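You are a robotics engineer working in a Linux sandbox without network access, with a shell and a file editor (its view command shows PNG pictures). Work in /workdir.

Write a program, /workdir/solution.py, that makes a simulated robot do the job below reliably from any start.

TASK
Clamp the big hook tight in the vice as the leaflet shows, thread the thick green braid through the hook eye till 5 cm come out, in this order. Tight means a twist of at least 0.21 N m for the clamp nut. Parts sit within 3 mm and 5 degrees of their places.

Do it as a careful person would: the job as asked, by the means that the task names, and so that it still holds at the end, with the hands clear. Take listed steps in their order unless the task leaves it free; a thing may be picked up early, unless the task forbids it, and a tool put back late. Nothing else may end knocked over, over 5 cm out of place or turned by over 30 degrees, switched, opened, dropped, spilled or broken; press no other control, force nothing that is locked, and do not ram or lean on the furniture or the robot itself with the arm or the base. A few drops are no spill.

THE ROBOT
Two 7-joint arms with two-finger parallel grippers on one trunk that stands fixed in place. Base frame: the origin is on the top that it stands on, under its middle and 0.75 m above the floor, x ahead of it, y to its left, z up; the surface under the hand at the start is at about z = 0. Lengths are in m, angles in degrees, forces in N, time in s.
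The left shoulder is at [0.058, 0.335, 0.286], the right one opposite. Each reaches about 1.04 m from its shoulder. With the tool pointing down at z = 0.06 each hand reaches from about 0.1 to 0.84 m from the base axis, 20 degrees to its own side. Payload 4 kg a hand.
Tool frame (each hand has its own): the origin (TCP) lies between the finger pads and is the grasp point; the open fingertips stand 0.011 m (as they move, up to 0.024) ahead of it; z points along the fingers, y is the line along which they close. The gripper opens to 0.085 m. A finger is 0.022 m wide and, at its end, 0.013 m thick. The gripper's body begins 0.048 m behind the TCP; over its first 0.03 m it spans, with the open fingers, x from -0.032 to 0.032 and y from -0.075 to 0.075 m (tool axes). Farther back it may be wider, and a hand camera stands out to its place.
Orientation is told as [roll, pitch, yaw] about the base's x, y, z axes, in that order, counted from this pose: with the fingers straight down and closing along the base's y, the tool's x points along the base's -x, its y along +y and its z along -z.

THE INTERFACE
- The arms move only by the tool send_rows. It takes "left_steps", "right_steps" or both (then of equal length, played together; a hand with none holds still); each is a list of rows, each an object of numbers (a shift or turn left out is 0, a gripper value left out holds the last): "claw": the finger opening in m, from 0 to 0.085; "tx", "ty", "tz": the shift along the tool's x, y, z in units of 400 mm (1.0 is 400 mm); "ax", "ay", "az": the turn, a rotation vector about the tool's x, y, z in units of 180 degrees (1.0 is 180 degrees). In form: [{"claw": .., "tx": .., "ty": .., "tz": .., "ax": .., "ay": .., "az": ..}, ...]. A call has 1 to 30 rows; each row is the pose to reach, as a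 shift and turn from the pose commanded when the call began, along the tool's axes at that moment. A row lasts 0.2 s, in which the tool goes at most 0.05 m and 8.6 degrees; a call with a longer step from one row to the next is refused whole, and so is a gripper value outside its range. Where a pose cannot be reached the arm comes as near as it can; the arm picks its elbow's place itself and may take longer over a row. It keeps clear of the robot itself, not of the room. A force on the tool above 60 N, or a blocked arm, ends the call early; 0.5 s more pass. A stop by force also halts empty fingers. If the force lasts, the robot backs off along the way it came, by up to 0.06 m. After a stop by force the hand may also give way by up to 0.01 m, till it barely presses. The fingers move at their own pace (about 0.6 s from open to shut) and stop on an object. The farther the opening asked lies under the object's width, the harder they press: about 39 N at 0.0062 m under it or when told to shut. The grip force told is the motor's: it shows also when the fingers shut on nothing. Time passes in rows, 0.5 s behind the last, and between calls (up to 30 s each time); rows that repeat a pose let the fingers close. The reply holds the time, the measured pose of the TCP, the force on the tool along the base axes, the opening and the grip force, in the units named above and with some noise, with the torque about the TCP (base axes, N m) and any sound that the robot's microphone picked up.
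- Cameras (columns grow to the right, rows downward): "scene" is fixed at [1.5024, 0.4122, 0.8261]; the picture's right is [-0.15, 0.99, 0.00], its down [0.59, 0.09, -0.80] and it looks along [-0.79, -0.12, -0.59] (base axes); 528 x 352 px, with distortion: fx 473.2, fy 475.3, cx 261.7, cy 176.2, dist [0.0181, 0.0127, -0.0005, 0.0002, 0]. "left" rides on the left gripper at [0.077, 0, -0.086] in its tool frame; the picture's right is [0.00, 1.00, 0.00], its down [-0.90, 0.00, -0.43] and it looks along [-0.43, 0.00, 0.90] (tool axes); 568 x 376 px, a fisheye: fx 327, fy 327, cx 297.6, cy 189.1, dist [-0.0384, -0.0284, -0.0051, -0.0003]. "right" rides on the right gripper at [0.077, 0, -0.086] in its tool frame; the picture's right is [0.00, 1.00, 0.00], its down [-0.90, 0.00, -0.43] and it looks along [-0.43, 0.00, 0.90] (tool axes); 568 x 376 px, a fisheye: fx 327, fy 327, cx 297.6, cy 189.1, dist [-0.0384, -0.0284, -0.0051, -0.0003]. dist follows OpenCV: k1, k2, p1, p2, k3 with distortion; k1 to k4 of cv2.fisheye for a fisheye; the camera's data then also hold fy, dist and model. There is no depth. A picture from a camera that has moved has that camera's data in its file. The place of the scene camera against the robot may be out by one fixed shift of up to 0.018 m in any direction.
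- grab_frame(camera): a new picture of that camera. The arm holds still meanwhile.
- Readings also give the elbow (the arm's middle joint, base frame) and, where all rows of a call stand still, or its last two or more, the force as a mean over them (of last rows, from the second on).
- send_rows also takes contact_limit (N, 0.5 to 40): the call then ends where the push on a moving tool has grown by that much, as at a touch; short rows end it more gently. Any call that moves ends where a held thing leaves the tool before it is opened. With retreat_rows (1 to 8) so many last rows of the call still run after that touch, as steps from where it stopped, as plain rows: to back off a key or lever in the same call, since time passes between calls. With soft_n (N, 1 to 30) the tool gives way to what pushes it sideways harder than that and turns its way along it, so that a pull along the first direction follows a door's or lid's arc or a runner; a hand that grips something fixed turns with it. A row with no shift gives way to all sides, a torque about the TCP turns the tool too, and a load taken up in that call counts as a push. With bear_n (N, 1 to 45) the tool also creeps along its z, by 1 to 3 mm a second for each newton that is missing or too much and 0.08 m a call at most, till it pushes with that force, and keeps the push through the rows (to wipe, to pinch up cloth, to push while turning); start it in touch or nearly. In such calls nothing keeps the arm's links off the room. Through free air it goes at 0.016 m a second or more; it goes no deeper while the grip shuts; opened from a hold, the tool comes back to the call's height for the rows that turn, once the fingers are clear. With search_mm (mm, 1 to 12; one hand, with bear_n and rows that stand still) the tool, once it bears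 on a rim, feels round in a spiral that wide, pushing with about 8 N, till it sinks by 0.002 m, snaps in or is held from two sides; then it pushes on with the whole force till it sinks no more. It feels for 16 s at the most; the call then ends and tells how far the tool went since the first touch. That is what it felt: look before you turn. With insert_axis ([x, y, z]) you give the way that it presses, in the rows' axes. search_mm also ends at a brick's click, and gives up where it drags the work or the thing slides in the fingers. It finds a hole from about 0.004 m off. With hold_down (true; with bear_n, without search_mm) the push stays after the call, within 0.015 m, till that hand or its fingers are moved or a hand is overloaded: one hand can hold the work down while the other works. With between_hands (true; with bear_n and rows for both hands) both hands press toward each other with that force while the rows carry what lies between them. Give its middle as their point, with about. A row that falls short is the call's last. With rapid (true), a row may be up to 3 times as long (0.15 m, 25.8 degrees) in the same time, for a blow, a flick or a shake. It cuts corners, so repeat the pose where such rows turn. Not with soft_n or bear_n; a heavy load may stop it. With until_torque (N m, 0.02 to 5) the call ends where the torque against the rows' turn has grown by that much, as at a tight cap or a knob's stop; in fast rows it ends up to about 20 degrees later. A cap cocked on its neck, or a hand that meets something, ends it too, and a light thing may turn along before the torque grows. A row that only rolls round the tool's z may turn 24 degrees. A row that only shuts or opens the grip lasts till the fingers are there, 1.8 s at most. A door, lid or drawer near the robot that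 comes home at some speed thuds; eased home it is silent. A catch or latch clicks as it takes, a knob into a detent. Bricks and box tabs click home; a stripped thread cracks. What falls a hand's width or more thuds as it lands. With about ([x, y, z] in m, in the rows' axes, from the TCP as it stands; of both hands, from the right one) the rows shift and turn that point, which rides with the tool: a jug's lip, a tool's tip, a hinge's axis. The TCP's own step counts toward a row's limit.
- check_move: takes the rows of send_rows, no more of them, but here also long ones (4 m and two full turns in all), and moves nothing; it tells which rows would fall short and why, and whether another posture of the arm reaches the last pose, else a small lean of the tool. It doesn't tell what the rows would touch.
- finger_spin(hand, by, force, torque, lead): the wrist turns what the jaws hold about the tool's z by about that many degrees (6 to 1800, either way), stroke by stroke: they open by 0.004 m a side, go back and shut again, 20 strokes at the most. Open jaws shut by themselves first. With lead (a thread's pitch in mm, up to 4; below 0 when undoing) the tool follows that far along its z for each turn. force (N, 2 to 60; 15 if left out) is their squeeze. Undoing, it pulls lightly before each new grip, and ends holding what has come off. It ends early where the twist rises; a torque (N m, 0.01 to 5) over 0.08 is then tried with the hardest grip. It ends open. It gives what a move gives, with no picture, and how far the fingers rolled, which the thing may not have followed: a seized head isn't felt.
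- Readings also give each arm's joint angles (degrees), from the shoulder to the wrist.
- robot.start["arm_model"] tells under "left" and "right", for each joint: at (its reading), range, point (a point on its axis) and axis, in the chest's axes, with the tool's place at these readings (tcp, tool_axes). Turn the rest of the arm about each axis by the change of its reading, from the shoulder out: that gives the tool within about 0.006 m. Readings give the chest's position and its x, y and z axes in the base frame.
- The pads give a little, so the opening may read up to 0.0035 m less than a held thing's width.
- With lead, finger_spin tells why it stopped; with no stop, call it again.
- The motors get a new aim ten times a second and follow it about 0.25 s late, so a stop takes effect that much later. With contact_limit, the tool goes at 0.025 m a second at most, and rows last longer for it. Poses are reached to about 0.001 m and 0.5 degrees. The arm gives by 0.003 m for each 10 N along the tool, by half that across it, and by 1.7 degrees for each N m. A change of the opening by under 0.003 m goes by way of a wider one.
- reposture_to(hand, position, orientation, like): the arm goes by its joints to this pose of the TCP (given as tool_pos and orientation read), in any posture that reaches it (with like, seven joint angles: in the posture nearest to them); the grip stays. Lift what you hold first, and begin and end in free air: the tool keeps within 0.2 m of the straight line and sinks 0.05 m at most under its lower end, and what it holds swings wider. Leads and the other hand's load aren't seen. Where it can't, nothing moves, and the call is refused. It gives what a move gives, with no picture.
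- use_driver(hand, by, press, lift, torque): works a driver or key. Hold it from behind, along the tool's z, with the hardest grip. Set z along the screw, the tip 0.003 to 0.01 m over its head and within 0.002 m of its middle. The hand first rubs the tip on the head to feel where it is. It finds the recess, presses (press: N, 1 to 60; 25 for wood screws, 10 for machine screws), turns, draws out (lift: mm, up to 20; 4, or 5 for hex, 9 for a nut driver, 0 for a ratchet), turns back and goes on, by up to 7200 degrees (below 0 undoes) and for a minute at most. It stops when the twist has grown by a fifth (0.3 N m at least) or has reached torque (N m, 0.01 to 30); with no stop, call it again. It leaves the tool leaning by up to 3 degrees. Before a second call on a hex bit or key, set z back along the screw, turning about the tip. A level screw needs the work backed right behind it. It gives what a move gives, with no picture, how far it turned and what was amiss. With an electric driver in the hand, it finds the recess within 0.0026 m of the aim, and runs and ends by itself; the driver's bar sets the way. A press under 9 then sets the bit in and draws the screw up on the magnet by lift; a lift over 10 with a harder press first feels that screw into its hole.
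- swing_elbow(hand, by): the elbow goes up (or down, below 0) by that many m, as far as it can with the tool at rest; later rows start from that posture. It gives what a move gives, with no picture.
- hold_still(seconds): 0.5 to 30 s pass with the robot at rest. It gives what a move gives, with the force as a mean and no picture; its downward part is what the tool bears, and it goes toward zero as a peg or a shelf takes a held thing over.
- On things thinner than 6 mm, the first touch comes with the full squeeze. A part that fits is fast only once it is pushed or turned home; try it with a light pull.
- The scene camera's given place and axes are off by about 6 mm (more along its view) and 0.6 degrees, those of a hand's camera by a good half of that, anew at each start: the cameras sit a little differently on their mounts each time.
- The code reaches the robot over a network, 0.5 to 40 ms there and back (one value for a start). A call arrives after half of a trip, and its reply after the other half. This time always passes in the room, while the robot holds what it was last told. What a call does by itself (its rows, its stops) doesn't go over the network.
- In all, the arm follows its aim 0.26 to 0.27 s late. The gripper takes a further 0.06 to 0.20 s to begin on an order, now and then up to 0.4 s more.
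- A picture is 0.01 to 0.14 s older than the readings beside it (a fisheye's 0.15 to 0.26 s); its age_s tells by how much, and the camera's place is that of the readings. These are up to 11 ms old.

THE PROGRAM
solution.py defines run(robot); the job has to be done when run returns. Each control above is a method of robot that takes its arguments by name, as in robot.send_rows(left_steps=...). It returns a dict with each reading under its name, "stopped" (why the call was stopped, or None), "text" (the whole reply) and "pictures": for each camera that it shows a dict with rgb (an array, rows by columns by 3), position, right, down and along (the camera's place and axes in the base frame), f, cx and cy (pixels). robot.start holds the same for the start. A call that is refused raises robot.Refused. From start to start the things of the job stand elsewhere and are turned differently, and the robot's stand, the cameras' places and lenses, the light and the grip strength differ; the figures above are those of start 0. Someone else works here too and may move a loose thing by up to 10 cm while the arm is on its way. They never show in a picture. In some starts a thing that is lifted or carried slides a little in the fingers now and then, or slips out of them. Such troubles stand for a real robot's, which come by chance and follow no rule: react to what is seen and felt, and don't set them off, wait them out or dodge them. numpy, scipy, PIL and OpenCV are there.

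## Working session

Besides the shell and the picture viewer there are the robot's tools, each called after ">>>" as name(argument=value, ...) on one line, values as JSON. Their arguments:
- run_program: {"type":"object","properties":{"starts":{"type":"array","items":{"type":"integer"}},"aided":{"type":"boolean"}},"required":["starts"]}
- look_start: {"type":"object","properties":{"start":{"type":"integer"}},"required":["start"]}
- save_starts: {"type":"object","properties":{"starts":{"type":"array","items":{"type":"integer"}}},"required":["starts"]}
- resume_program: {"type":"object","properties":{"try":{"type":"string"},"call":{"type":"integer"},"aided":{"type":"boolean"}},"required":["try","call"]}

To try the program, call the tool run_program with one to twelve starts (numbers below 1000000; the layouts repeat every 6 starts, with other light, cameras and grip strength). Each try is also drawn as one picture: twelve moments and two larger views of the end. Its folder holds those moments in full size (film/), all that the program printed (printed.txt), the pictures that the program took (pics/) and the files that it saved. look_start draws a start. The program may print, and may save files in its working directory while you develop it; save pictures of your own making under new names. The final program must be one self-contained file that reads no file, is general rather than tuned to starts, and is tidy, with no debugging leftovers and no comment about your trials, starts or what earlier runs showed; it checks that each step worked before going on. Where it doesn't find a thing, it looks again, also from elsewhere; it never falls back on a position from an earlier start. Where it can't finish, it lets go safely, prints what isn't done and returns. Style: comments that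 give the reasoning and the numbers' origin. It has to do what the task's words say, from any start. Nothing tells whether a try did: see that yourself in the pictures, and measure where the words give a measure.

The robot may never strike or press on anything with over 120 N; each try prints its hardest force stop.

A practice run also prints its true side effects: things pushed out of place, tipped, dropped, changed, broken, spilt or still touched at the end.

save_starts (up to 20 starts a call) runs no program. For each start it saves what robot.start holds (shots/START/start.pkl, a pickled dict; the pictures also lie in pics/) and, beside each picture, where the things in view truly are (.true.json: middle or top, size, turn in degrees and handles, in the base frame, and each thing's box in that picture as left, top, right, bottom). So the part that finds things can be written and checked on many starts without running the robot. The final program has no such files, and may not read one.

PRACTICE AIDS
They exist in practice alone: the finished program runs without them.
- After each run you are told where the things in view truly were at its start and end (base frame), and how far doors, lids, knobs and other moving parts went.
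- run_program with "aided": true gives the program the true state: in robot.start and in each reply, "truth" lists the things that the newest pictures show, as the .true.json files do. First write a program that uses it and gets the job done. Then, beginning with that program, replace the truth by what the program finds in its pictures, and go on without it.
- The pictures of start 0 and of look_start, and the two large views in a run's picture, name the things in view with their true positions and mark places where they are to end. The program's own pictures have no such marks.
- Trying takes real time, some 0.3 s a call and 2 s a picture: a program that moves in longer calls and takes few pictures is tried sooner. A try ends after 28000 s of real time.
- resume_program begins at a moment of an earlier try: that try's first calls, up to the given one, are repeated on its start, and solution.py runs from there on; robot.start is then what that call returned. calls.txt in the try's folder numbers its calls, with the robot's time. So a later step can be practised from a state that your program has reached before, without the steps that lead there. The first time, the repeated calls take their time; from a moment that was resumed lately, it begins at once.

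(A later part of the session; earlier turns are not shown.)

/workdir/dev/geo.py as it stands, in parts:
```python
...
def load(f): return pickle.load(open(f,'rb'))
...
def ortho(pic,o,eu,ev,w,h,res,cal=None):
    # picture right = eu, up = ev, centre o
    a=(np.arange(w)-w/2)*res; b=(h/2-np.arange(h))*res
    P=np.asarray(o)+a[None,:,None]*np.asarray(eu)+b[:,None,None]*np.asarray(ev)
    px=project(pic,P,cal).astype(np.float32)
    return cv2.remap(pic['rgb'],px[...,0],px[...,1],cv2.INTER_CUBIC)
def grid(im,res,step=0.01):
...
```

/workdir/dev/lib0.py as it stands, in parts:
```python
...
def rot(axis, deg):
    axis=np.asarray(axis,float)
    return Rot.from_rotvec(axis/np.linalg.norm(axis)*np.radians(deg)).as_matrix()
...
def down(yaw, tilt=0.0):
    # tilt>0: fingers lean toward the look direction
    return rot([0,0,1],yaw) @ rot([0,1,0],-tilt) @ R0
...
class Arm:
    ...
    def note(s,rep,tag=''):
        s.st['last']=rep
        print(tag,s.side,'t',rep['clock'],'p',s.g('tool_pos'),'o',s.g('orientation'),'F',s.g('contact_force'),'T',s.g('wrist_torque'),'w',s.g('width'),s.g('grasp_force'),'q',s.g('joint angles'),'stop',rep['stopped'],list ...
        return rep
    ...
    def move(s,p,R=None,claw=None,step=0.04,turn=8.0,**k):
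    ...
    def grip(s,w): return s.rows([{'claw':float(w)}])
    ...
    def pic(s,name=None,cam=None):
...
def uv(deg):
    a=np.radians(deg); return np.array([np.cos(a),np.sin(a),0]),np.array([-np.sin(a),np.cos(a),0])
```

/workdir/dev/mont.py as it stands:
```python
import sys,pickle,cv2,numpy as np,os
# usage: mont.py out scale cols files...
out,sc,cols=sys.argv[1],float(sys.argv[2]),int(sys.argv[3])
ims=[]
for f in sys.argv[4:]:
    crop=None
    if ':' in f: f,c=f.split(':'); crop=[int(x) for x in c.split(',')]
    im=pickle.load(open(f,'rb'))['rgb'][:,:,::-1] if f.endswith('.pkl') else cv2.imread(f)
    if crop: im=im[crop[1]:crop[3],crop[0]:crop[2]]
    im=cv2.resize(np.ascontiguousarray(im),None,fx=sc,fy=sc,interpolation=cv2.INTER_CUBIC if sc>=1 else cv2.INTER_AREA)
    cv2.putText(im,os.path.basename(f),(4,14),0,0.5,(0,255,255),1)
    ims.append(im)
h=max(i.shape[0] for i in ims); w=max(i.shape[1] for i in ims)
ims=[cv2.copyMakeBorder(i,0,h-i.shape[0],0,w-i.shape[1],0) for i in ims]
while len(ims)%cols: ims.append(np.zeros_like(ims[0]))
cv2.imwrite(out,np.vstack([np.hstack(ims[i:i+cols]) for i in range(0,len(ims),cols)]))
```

View /workdir/v/a.png

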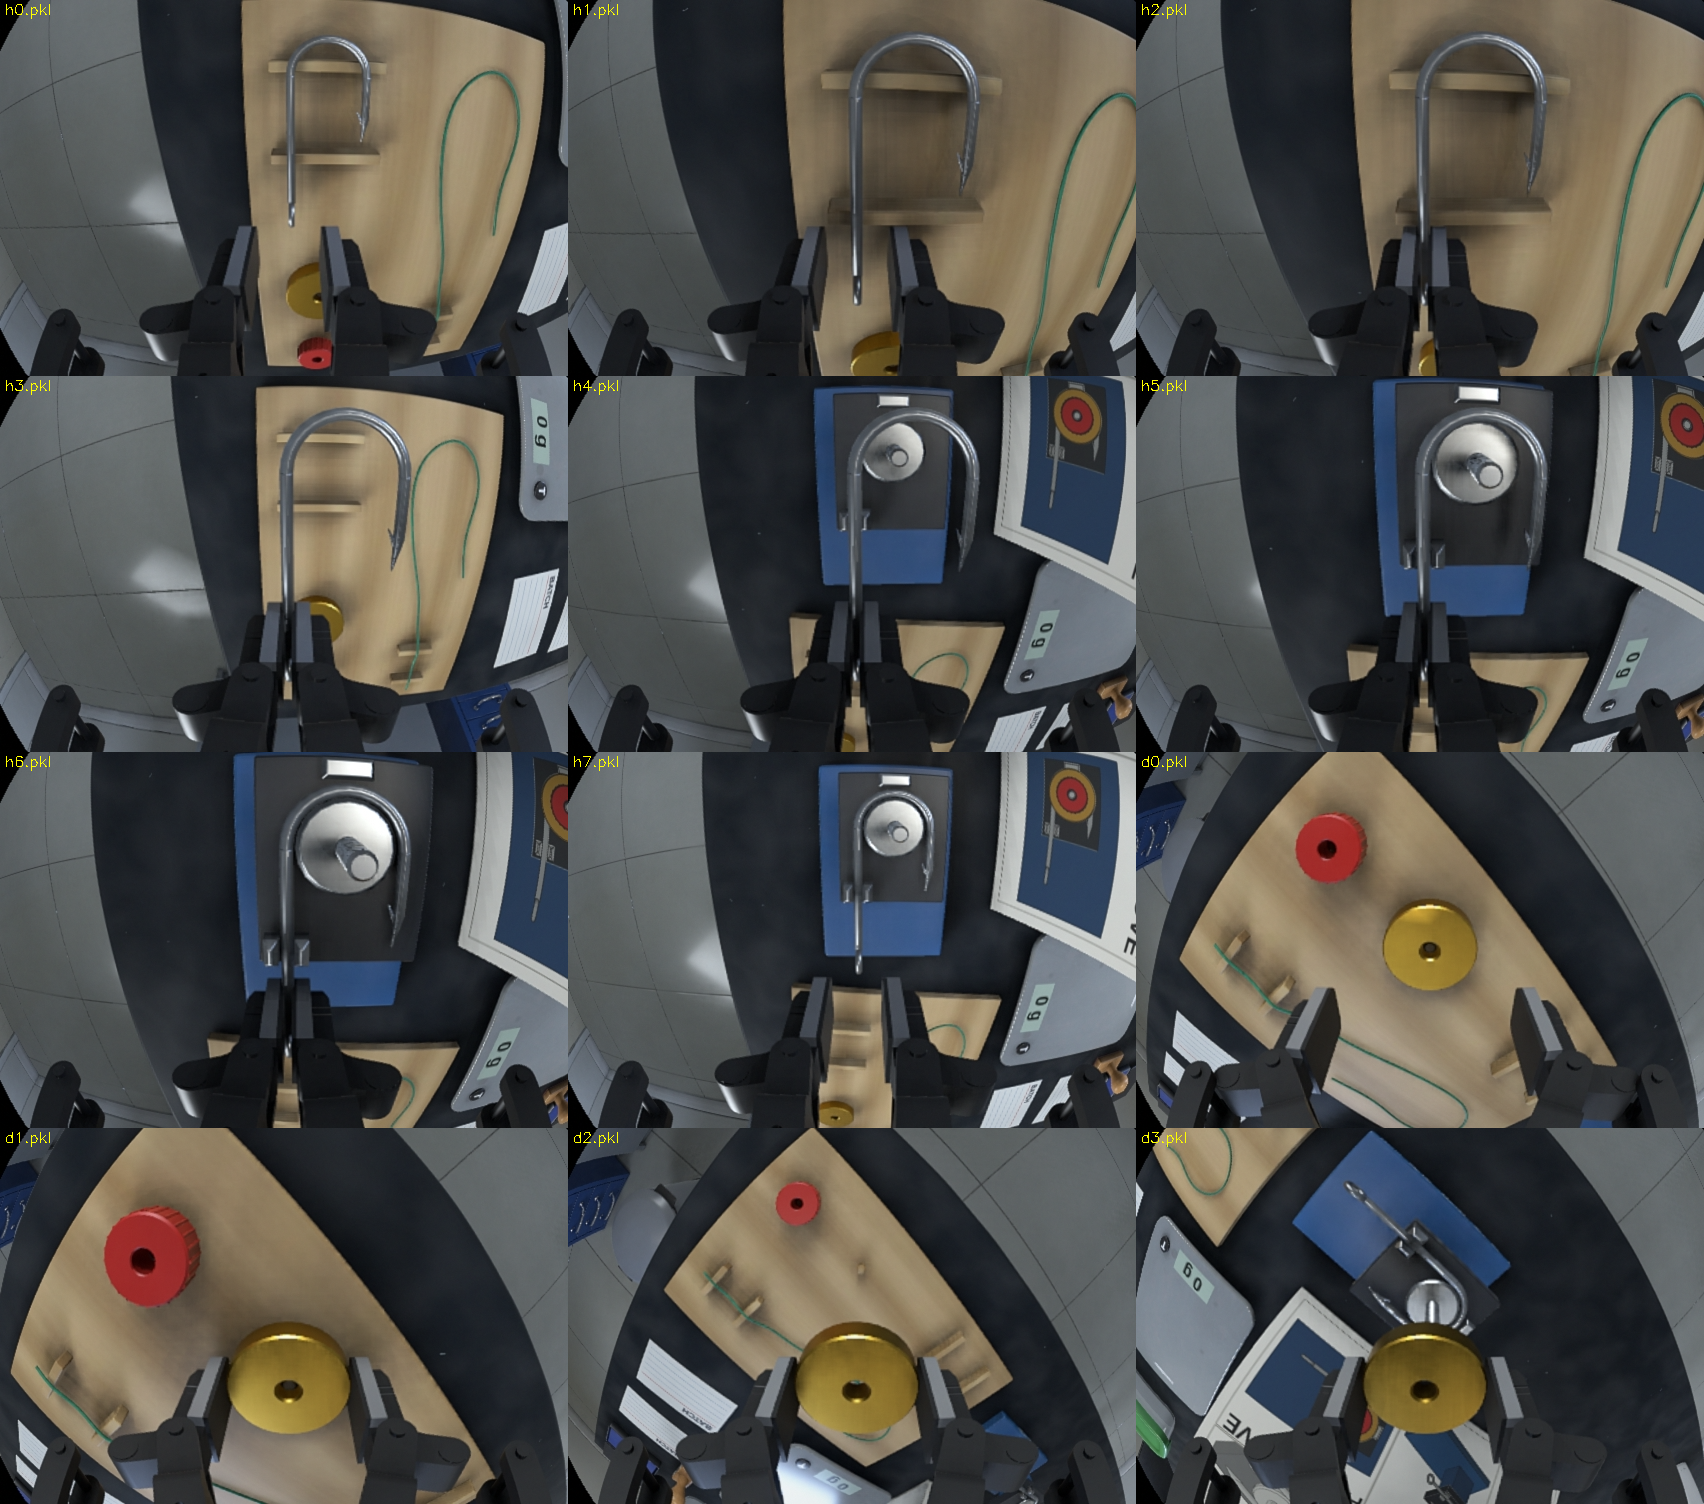

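View /workdir/v/b.png

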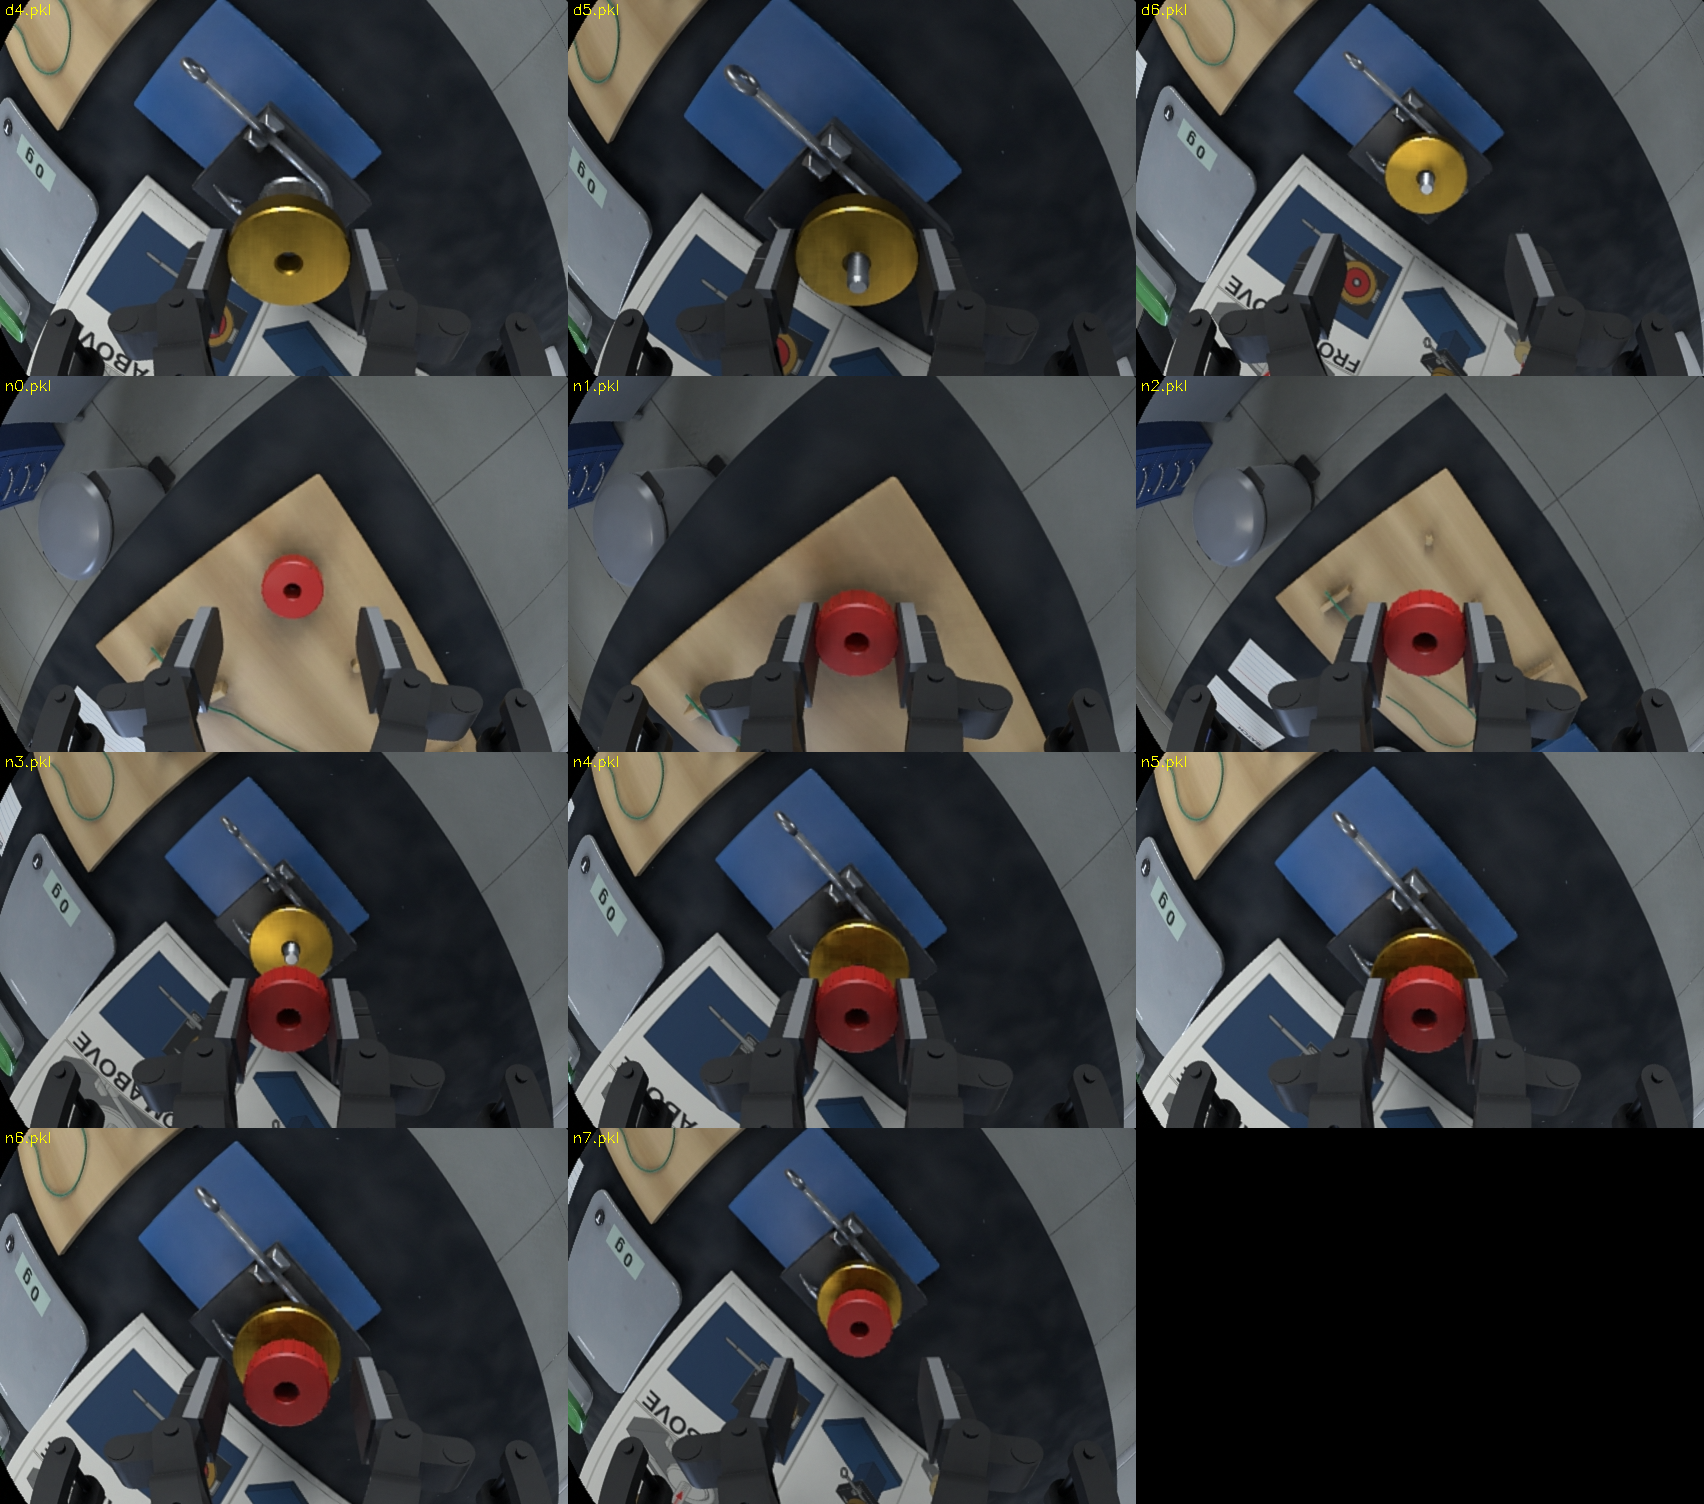

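```bash
cd /workdir/dev && cat > e4.py <<'EOF'
def run(robot):
    st={'last':robot.start}; L=Arm(robot,'left',st); Rr=Arm(robot,'right',st)
    L.note(robot.hold_still(seconds=0.5))
    u,v=uv(45); stud=np.array([0.495,0.177,0])-0.0353*u
    R=down(-135); g=stud+(0.100+0.0235+0.004)*Z
    L.move(g+0.02*Z,R); L.move(g,R,step=0.01); L.fine(g,R,n=2); L.pic('s0')
    for i in range(4):
        rep=L.note(robot.finger_spin(hand='left',by=1080,force=15,torque=0.3,lead=1.25),'spin'); print(rep['text']); print([k for k in rep if not k.startswith(('left','right'))])
        print([t for t in L.pic(f's{i+1}')['truth'] if 'nut' in t['name']])
        if rep['stopped']: break
EOF
cat lib0.py e4.py > ../solution.py; tail -3 ../runs/004_start0/calls.txt
```

```text
98 114.5 s send_rows
99 115.6 s hold_still
100 115.6 s grab_frame
```

>>> resume_program(try="004_start0", call=100, aided=true)

```text
start 0: the program ran to its end; ended at 309 s after 14 calls; force stops 0; side effects: none; picture: runs/005_start0/film.png
truly, at the start (base frame, m): big hook middle [0.658, 0.279, 0.023], turned 40.0 degrees; clamp disc middle [0.746, 0.354, 0.015], turned 40.0 degrees; clamp nut middle [0.8, 0.399, 0.019], turned 40.0 degrees; thick green braid middle [0.634, 0.391, 0.012]; hook eye top [0.705, 0.294, 0.023], turned 40.0 degrees; rubber stamp middle [0.431, 0.629, 0.039], turned 135.0 degrees; vice leaflet middle [0.24, 0.184, 0.133], turned 45.0 degrees; lid middle [0.279, 0.633, 0.059], turned 45.0 degrees; batch card middle [0.527, 0.647, 0.0], turned 45.0 degrees; tying vice middle [0.495, 0.177, 0.053], turned 45.0 degrees; kitchen scale middle [0.417, 0.445, 0.009], turned 45.0 degrees; batch card middle [0.601, 0.566, 0.0], turned 49.0 degrees; ink pad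 middle [0.453, 0.742, 0.008], turned 45.0 degrees; kitchen scale tare button middle [0.517, 0.423, 0.019], slid to -0.0 (shut 0.0, open 0.002); rig tub middle [0.279, 0.633, 0.03], turned 45.0 degrees; ink pad lid middle [0.401, 0.794, 0.016], turned to 180.0 degrees (shut 0.0, open 180.0)
truly, at the end (base frame, m): big hook middle [0.493, 0.175, 0.078], turned 45.0 degrees; clamp disc middle [0.471, 0.152, 0.086], turned 40.0 degrees; clamp nut middle [0.47, 0.152, 0.102], turned -25.0 degrees; thick green braid middle [0.634, 0.391, 0.012]; hook eye top [0.538, 0.193, 0.078], turned 45.0 degrees; tying vice middle [0.495, 0.177, 0.053], turned 45.0 degrees; vice leaflet middle [0.24, 0.184, 0.133], turned 45.0 degrees; kitchen scale tare button middle [0.517, 0.423, 0.019], slid to -0.0 (shut 0.0, open 0.002); kitchen scale middle [0.417, 0.445, 0.009], turned 45.0 degrees; vice parts board middle [0.68, 0.37, 0.011], turned 40.0 degrees
truly, parts that move: kitchen scale tare button slides from 0 (shut) to 2 (open) mm: -0 at the start, -0 to -0 on the way, -0 at the end; ink pad lid turns from 0 (shut) to 180 (open) degrees: 180 at the start, 180 to 180 on the way, 180 at the end; hook box lid turns from 0 (shut) to 160 (open) degrees: -0 at the start, -0 to -0 on the way, -0 at the end
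.4]
left_elbow: [0.3593, 0.4111, 0.5721]
right_tool_pos: [0.3981, -0.2498, 0.3303]
right_orientation: [0.2, -0.1, -60.1]
right_contact_force: [-0.1, 0.0, 0.0]
right_mean force: [-0.04, -0.23, 0.11]
right_wrist_torque: [-0.03, 0.01, 0.01]
right_width: 0.0853
right_grasp_force: 0.0
right_joint angles: [28.3, 5.0, 16.8, 97.1, -1.4, 77.9, 108.6]
right_elbow: [0.0969, -0.3176, 0.7062]
chest position: [-0.0, 0.0, 0.2859]
chest axes: [[1.0, 0.0, 0.0], [0.0, 1.0, 0.0], [0.0, 0.0, 1.0]]
fingers rolled: 720.0
strokes: 5
['stopped', 'text', 'clock', 'chest position', 'chest axes', 'fingers rolled', 'strokes', 'truth', 'pictures']
still left t 251.0 p [0.4703, 0.1516, 0.1225] o [0.4, -0.2, -55.9] F [-0.2, 0.2, -0.6] T [0.01, -0.02, -0.01] w 0.0473 0.1 q [-13.5, 48.0, -63.0, 100.8, 48.7, 62.8, 169.4] stop None []
[{'name': 'clamp nut', 'centre': [0.47, 0.152, 0.103], 'size': [0.032, 0.032, 0.019], 'yaw': 122.0, 'tilt': 0, 'foot_top_z': [0.094, 0.113]}]
spin left t 307.7 p [0.4699, 0.1517, 0.1215] o [-0.1, -0.4, 18.7] F [-0.4, -0.4, 0.2] T [0.01, 0.0, -0.01] w 0.0468 0.0 q [-4.8, 39.1, -44.0, 101.2, 33.4, 53.3, 107.8] stop the twist at the wrist rose to the torque asked for []
clock: 307.7
left_tool_pos: [0.4699, 0.1517, 0.1215]
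left_orientation: [-0.1, -0.4, 18.7]
left_contact_force: [-0.4, -0.4, 0.2]
left_mean force: [0.21, 0.17, 0.11]
left_wrist_torque: [0.01, 0.0, -0.01]
left_width: 0.0468
left_grasp_force: 0.0
left_joint angles: [-4.8, 39.1, -44.0, 101.2, 33.4, 53.3, 107.8]
left_elbow: [0.3196, 0.3608, 0.617]
right_tool_pos: [0.3981, -0.2498, 0.3303]
right_orientation: [0.2, -0.1, -60.1]
right_contact_force: [-0.1, -0.8, -0.2]
right_mean force: [-0.01, 0.09, 0.14]
right_wrist_torque: [0.01, -0.03, 0.0]
right_width: 0.0853
right_grasp_force: 0.0
right_joint angles: [28.3, 5.0, 16.7, 97.1, -1.4, 77.9, 108.6]
right_elbow: [0.0969, -0.3176, 0.7062]
chest position: [-0.0, 0.0, 0.2859]
chest axes: [[1.0, 0.0, 0.0], [0.0, 1.0, 0.0], [0.0, 0.0, 1.0]]
fingers rolled: 462.0
strokes: 5
stopped: the twist at the wrist rose to the torque asked for
['stopped', 'text', 'clock', 'chest position', 'chest axes', 'fingers rolled', 'strokes', 'truth', 'pictures']
still left t 308.8 p [0.4698, 0.1517, 0.1215] o [-0.1, -0.3, 18.7] F [-0.5, -0.3, 0.0] T [-0.01, -0.01, -0.03] w 0.0468 0.1 q [-4.8, 39.1, -44.0, 101.2, 33.4, 53.3, 107.8] stop None []
[{'name': 'clamp nut', 'centre': [0.47, 0.152, 0.102], 'size': [0.032, 0.032, 0.019], 'yaw': -25.0, 'tilt': 0, 'foot_top_z': [0.092, 0.111]}]
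```

```bash
cd /workdir; D=runs/005_start0; grep '^spin\|^\[{\|rolled\|strokes\|^rows' $D/printed.txt | cut -c1-220; cat $D/calls.txt | tail -16
```

```text
rows left t 117.9 p [0.4707, 0.1526, 0.1471] o [-0.3, -0.2, -134.9] F [0.1, 0.2, 1.2] T [0.02, -0.01, -0.01] w 0.0502 0.1 q [19.6, 29.3, -5.2, 99.7, 3.1, 51.5, -71.1] stop None []
rows left t 118.9 p [0.47, 0.1522, 0.1274] o [0.1, 0.2, -135.0] F [-0.3, -1.2, -0.7] T [0.03, 0.01, 0.01] w 0.0502 0.0 q [20.1, 30.7, -4.8, 101.7, 3.5, 47.6, -71.5] stop None []
spin left t 187.5 p [0.4706, 0.1514, 0.1251] o [0.0, 0.1, -55.5] F [0.2, 0.1, 0.0] T [0.02, 0.01, 0.03] w 0.0473 0.2 q [-13.6, 48.1, -63.2, 100.1, 48.0, 63.5, 169.8] stop None []
fingers rolled: 1000.0
strokes: 6
['stopped', 'text', 'clock', 'chest position', 'chest axes', 'fingers rolled', 'strokes', 'truth', 'pictures']
[{'name': 'clamp nut', 'centre': [0.47, 0.152, 0.106], 'size': [0.032, 0.032, 0.019], 'yaw': 123.0, 'tilt': 0, 'foot_top_z': [0.096, 0.115]}]
spin left t 249.8 p [0.4703, 0.1516, 0.1226] o [0.4, -0.2, -55.9] F [0.5, 0.3, 1.0] T [0.01, -0.02, 0.0] w 0.0473 0.0 q [-13.5, 48.0, -63.0, 100.8, 48.7, 62.8, 169.4] stop None []
fingers rolled: 720.0
strokes: 5
['stopped', 'text', 'clock', 'chest position', 'chest axes', 'fingers rolled', 'strokes', 'truth', 'pictures']
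[{'name': 'clamp nut', 'centre': [0.47, 0.152, 0.103], 'size': [0.032, 0.032, 0.019], 'yaw': 122.0, 'tilt': 0, 'foot_top_z': [0.094, 0.113]}]
spin left t 307.7 p [0.4699, 0.1517, 0.1215] o [-0.1, -0.4, 18.7] F [-0.4, -0.4, 0.2] T [0.01, 0.0, -0.01] w 0.0468 0.0 q [-4.8, 39.1, -44.0, 101.2, 33.4, 53.3, 107.8] stop the twist at the wrist rose to the torque asked
fingers rolled: 462.0
strokes: 5
['stopped', 'text', 'clock', 'chest position', 'chest axes', 'fingers rolled', 'strokes', 'truth', 'pictures']
[{'name': 'clamp nut', 'centre': [0.47, 0.152, 0.102], 'size': [0.032, 0.032, 0.019], 'yaw': -25.0, 'tilt': 0, 'foot_top_z': [0.092, 0.111]}]
99 115.3 s hold_still
100 115.3 s grab_frame
101 116.3 s hold_still
102 117.9 s send_rows
103 118.9 s send_rows
104 120.0 s hold_still
105 120.0 s grab_frame
106 187.5 s finger_spin
107 188.6 s hold_still
108 188.7 s grab_frame
109 249.8 s finger_spin
110 251.0 s hold_still
111 251.0 s grab_frame
112 307.7 s finger_spin
113 308.8 s hold_still
114 308.8 s grab_frame
```

View /workdir/runs/005_start0/film.png

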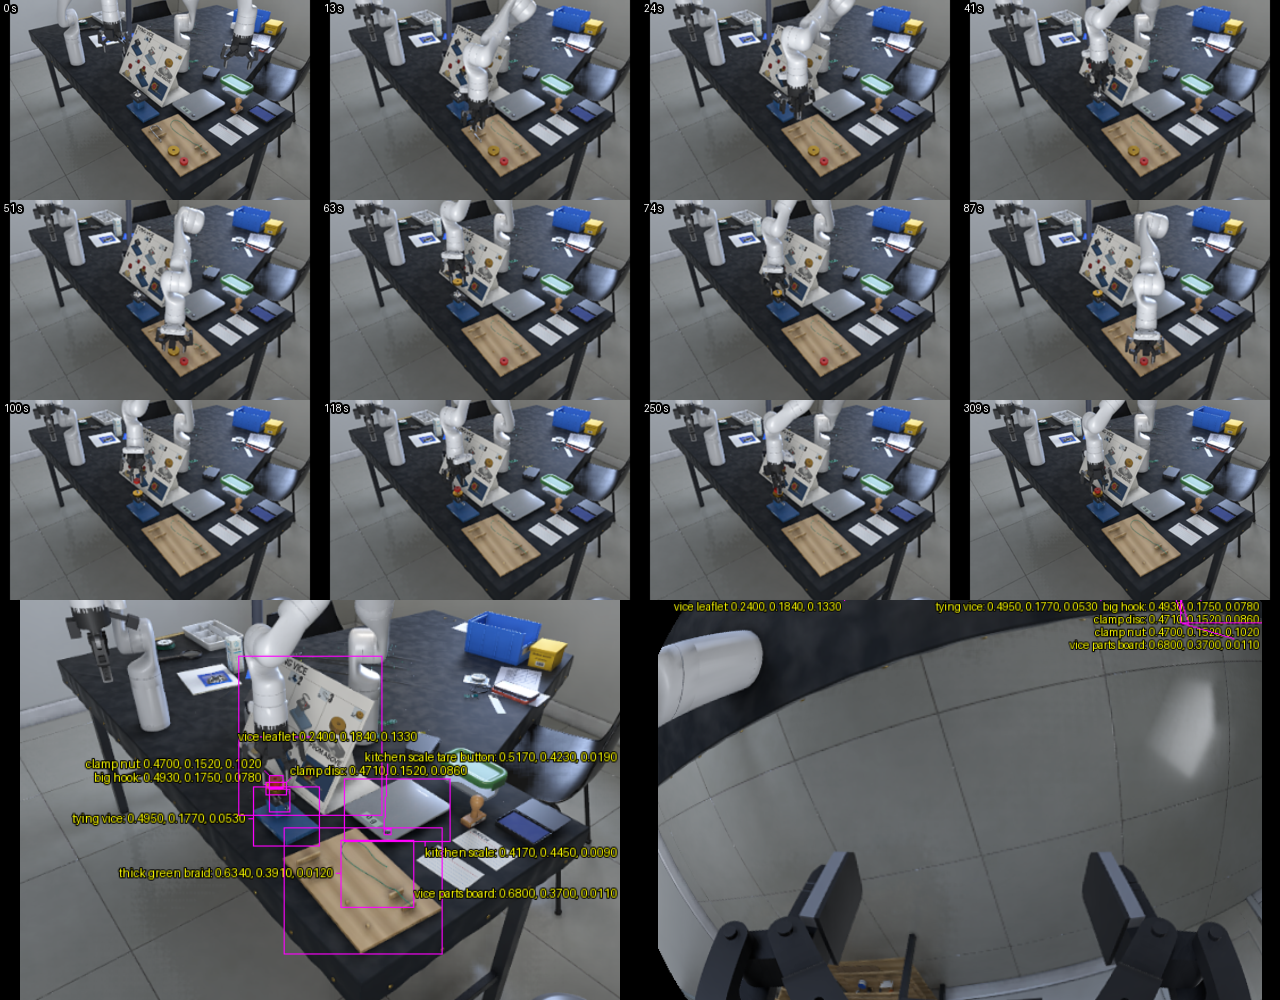

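```bash
cd /workdir/dev && cat > t3.py <<'EOF'
from geo import *
D='../runs/003_start0/'
cal=np.r_[np.array([3.83,-0.93,1.06])*1e-3,np.radians([-0.2,0.04,0.17])]
z=np.array([0,0,1.]); a=np.radians(40); u=np.array([np.cos(a),np.sin(a),0]); v=np.cross(z,u)
res=0.00014
def O(n,o,eu,ev,w=850,h=400): return grid(ortho(load(D+n+'.pkl'),o,eu,ev,w,h,res,cal),res,0.005)
H=np.array([0.75,0.484,0.021])-0.04*u
ims=[O('braid0',H,u,v),O('braid1',H,u,v),O('braid2',H,u,z),O('braid0',H,u,z)]
cv2.imwrite('../v/a.png',np.vstack([np.hstack(ims[i:i+2]) for i in (0,2)])[:,:,::-1])
EOF
python3 t3.py; cd ..; python3 dev/mont.py v/b.png 3 2 shots/1/pics/000_scene.png:40,60,260,300 shots/4/pics/000_scene.png:20,0,260,220 shots/3/pics/000_scene.png:100,40,320,240 shots/7/pics/000_scene.png:340,0,528,140
```

```text
(no output)
```

View /workdir/v/a.png

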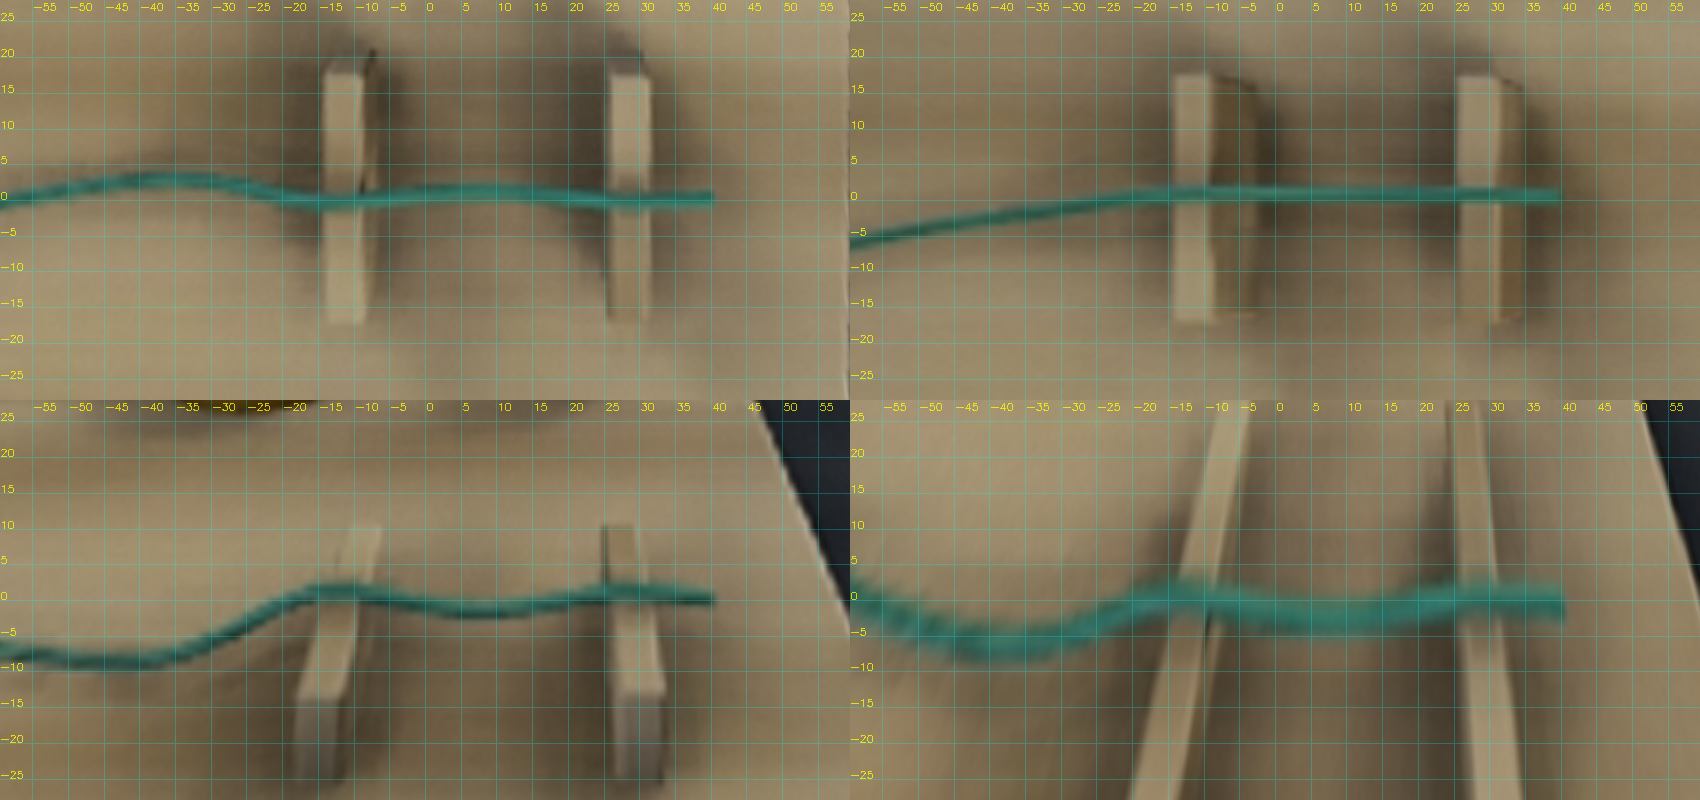

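View /workdir/v/b.png

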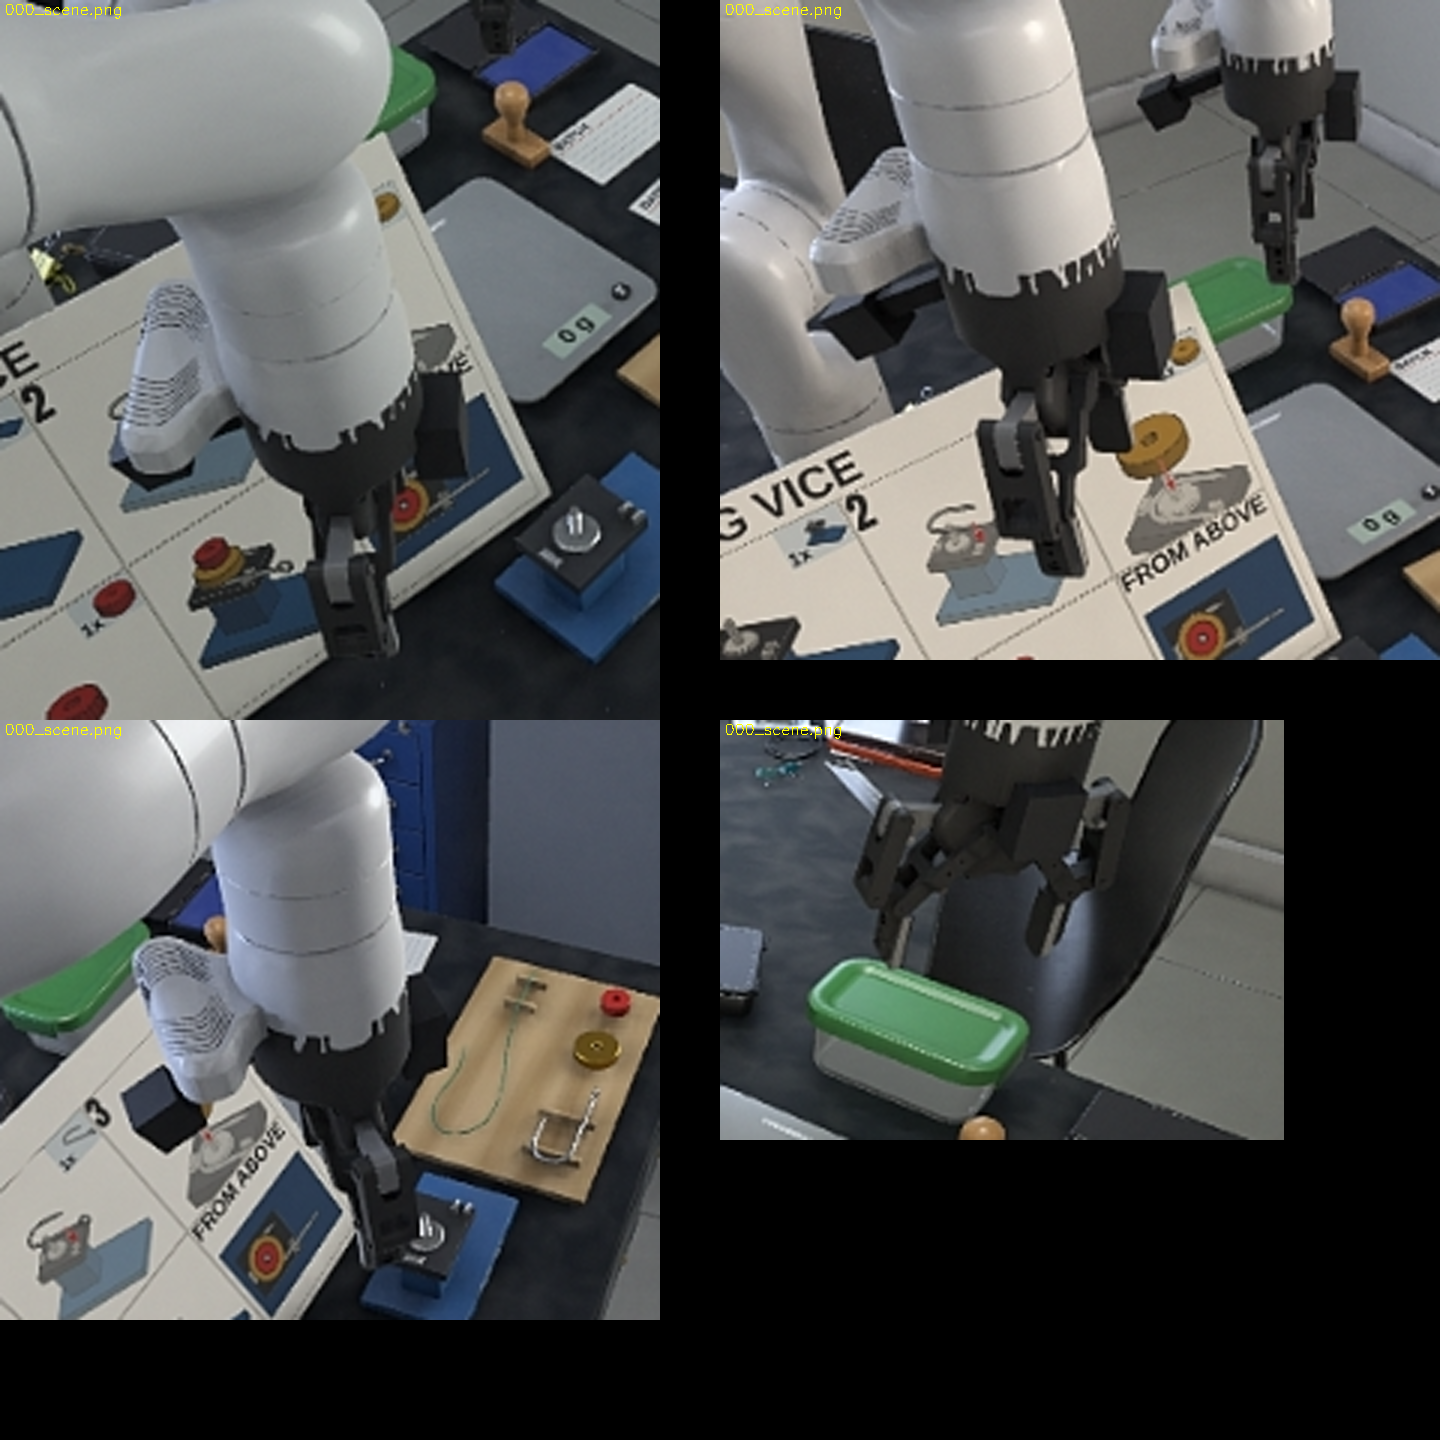

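```bash
cd /workdir/dev && cat > e5.py <<'EOF'
def run(robot):
    st={'last':robot.start}; L=Arm(robot,'left',st); Rr=Arm(robot,'right',st)
    L.note(robot.hold_still(seconds=0.5))
    u,v=uv(45); E=np.array([0.5378,0.1932,0.078])
    L.move(L.p+0.06*Z,step=0.02)
    hu,hv=uv(40); tip=np.array([0.7493,0.4843,0.021])
    g=tip-0.033*hu; g[2]=0.016+0.024
    R=down(-140)
    L.move(g+0.14*Z,R,claw=0.02); L.move(g+0.04*Z,R); L.pic('b0'); L.move(g,R,step=0.01); L.pic('b1'); L.grip(0); L.pic('b2')
    L.move(g+0.10*Z,R,step=0.02); L.pic('b3')
    R=down(-225)
    def tool(pad,R): return pad-R[:,2]*0.020
    L.move(tool(E+0.05*v+0.05*Z,R),R,step=0.025); L.pic('b4')
    RL=rot(v,20)@down(-225,15)
    L.move(tool(E+0.045*v,RL),RL,step=0.02); L.pic('b5')
    # right: tool x toward -v (camera low), leaning 45 toward -v, 20 toward -u
    RR=rot(v,-20)@down(-225,45)
    RR=rot(v,-20)@rot(u,45)@down(-225)
    print(RR)
    corner=np.array([-0.011,0,0.024])
    p=E-0.06*v-RR@corner
    Rr.move([0.55,-0.1,0.25],down(-180),claw=0.03); Rr.move(p-0.05*v+0.05*Z,RR); Rr.move(p,RR); Rr.pic('r0')
    d=Rr.R.T@(0.057*v)/0.4
    print(robot.check_move(right_steps=[dict(tx=d[0]*f,ty=d[1]*f,tz=d[2]*f) for f in (0.5,0.8,1)])['text'])
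    Rr.move(p+0.035*v,RR); Rr.pic('r1'); L.pic('b6'); L.pic('sc',cam='scene')
EOF
cat lib0.py e5.py > ../solution.py
```

```text
(no output)
```

>>> resume_program(try="005_start0", call=114, aided=true)

```text
start 0: the program ran to its end; ended at 336 s after 34 calls; force stops 0; side effects: none; picture: runs/006_start0/film.png
truly, at the start (base frame, m): big hook middle [0.658, 0.279, 0.023], turned 40.0 degrees; clamp disc middle [0.746, 0.354, 0.015], turned 40.0 degrees; clamp nut middle [0.8, 0.399, 0.019], turned 40.0 degrees; thick green braid middle [0.634, 0.391, 0.012]; hook eye top [0.705, 0.294, 0.023], turned 40.0 degrees; rubber stamp middle [0.431, 0.629, 0.039], turned 135.0 degrees; vice leaflet middle [0.24, 0.184, 0.133], turned 45.0 degrees; lid middle [0.279, 0.633, 0.059], turned 45.0 degrees; batch card middle [0.527, 0.647, 0.0], turned 45.0 degrees; tying vice middle [0.495, 0.177, 0.053], turned 45.0 degrees; kitchen scale middle [0.417, 0.445, 0.009], turned 45.0 degrees; batch card middle [0.601, 0.566, 0.0], turned 49.0 degrees; ink pad middle [0.453, 0.742, 0.008], turned 45.0 degrees; kitchen scale tare button middle [0.517, 0.423, 0.019], slid to -0.0 (shut 0.0, open 0.002); rig tub middle [0.279, 0.633, 0.03], turned 45.0 degrees; ink pad lid middle [0.401, 0.794, 0.016], turned to 180.0 degrees (shut 0.0, open 180.0)
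truly, at the end (base frame, m): big hook middle [0.493, 0.175, 0.078], turned 45.0 degrees; clamp disc middle [0.471, 0.152, 0.086], turned 40.0 degrees; clamp nut middle [0.47, 0.152, 0.102], turned -8.0 degrees; thick green braid middle [0.634, 0.391, 0.012]; hook eye top [0.538, 0.193, 0.078], turned 45.0 degrees; tying vice middle [0.495, 0.177, 0.053], turned 45.0 degrees; vice parts board middle [0.68, 0.37, 0.011], turned 40.0 degrees; kitchen scale tare button middle [0.517, 0.423, 0.019], slid to -0.0 (shut 0.0, open 0.002); kitchen scale middle [0.417, 0.445, 0.009], turned 45.0 degrees; batch card middle [0.601, 0.566, 0.0], turned 49.0 degrees; vice leaflet middle [0.24, 0.184, 0.133], turned 45.0 degrees; batch card middle [0.527, 0.647, 0.0], turned 45.0 degrees; rubber stamp middle [0.431, 0.629, 0.039], turned 135.0 degrees
truly, parts that move: kitchen scale tare button slides from 0 (shut) to 2 (open) mm: -0 at the start, -0 to -0 on the way, -0 at the end; ink pad lid turns from 0 (shut) to 180 (open) degrees: 180 at the start, 180 to 180 on the way, 180 at the end
320.1 p [0.5912, 0.3017, 0.1809] o [-0.2, 0.7, -48.8] F [-0.6, 0.2, 0.6] T [0.0, 0.03, 0.0] w 0.0 30.7 q [-25.8, 82.6, -115.3, 77.2, 87.8, 117.0, 175.1] stop None []
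rows left t 320.8 p [0.5904, 0.3007, 0.1809] o [-0.1, 0.7, -49.3] F [-0.1, -0.1, 0.6] T [0.03, -0.01, -0.03] w 0.0 31.3 q [-25.7, 82.6, -115.3, 77.4, 87.7, 116.9, 175.4] stop None []
still left t 322.0 p [0.5904, 0.3007, 0.1809] o [-0.1, 0.7, -49.3] F [0.0, 0.3, -0.6] T [-0.02, 0.0, 0.01] w 0.0 31.3 q [-25.7, 82.6, -115.3, 77.4, 87.7, 116.9, 175.4] stop None []
rows left t 322.8 p [0.589, 0.3014, 0.181] o [-0.1, 0.7, -49.3] F [0.1, 0.3, 0.4] T [0.02, 0.01, 0.0] w 0.0 31.3 q [-25.9, 82.6, -115.3, 77.7, 87.5, 116.9, 175.2] stop None []
still left t 323.9 p [0.5891, 0.3013, 0.1809] o [-0.2, 0.7, -49.3] F [-0.1, 0.2, -0.2] T [0.0, 0.02, -0.03] w 0.0 31.2 q [-25.9, 82.6, -115.3, 77.6, 87.5, 116.9, 175.2] stop None []
[[ 0.67101007 -0.66446302 -0.32898993]
 [-0.32898993 -0.66446302  0.67101007]
 [-0.66446302 -0.34202014 -0.66446302]]
rows right t 327.5 p [0.5508, -0.1001, 0.2496] o [0.2, 0.1, 179.8] F [-0.1, -0.1, -0.6] T [0.01, -0.01, 0.01] w 0.0308 0.0 q [42.5, 36.2, 32.7, 70.4, -18.8, 78.6, -11.4] stop None []
rows right t 329.6 p [0.6287, 0.0965, 0.1365] o [-27.5, -41.8, 154.5] F [-0.5, -0.3, 0.1] T [-0.01, -0.04, -0.01] w 0.0308 0.2 q [21.2, 72.3, 14.2, 31.3, -60.9, 90.9, -44.7] stop None []
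rows right t 330.7 p [0.594, 0.1308, 0.0883] o [-27.2, -41.7, 153.8] F [-0.3, -0.3, -0.5] T [0.02, 0.03, -0.01] w 0.0308 0.0 q [26.2, 71.1, 14.6, 43.7, -62.9, 82.2, -38.2] stop None []
still right t 331.8 p [0.5938, 0.1305, 0.0879] o [-27.1, -41.6, 153.8] F [-0.5, 0.2, -0.4] T [0.0, -0.02, -0.01] w 0.0308 0.0 q [26.3, 71.1, 14.6, 43.8, -62.9, 82.2, -38.2] stop None []
every row is in reach
rows right t 332.7 p [0.5716, 0.1568, 0.0868] o [-27.1, -41.6, 153.8] F [-0.3, -0.5, 0.2] T [-0.03, -0.02, 0.0] w 0.0308 0.0 q [29.2, 69.4, 13.8, 48.0, -63.3, 78.7, -37.8] stop None []
still right t 333.8 p [0.5717, 0.1567, 0.0866] o [-27.1, -41.7, 153.8] F [1.2, 0.0, 0.3] T [0.01, 0.02, 0.01] w 0.0308 0.1 q [29.1, 69.5, 13.8, 47.9, -63.3, 78.8, -37.8] stop None []
still left t 334.9 p [0.5893, 0.3009, 0.1808] o [-0.1, 0.7, -49.3] F [-0.2, -0.9, -1.2] T [0.0, 0.0, 0.01] w 0.0 31.8 q [-25.9, 82.6, -115.3, 77.6, 87.5, 116.9, 175.3] stop None []
still left t 336.1 p [0.5893, 0.3009, 0.1808] o [-0.1, 0.7, -49.3] F [0.4, 0.9, -0.2] T [-0.02, -0.01, 0.0] w 0.0 30.9 q [-25.9, 82.6, -115.3, 77.6, 87.5, 116.9, 175.3] stop None []
```

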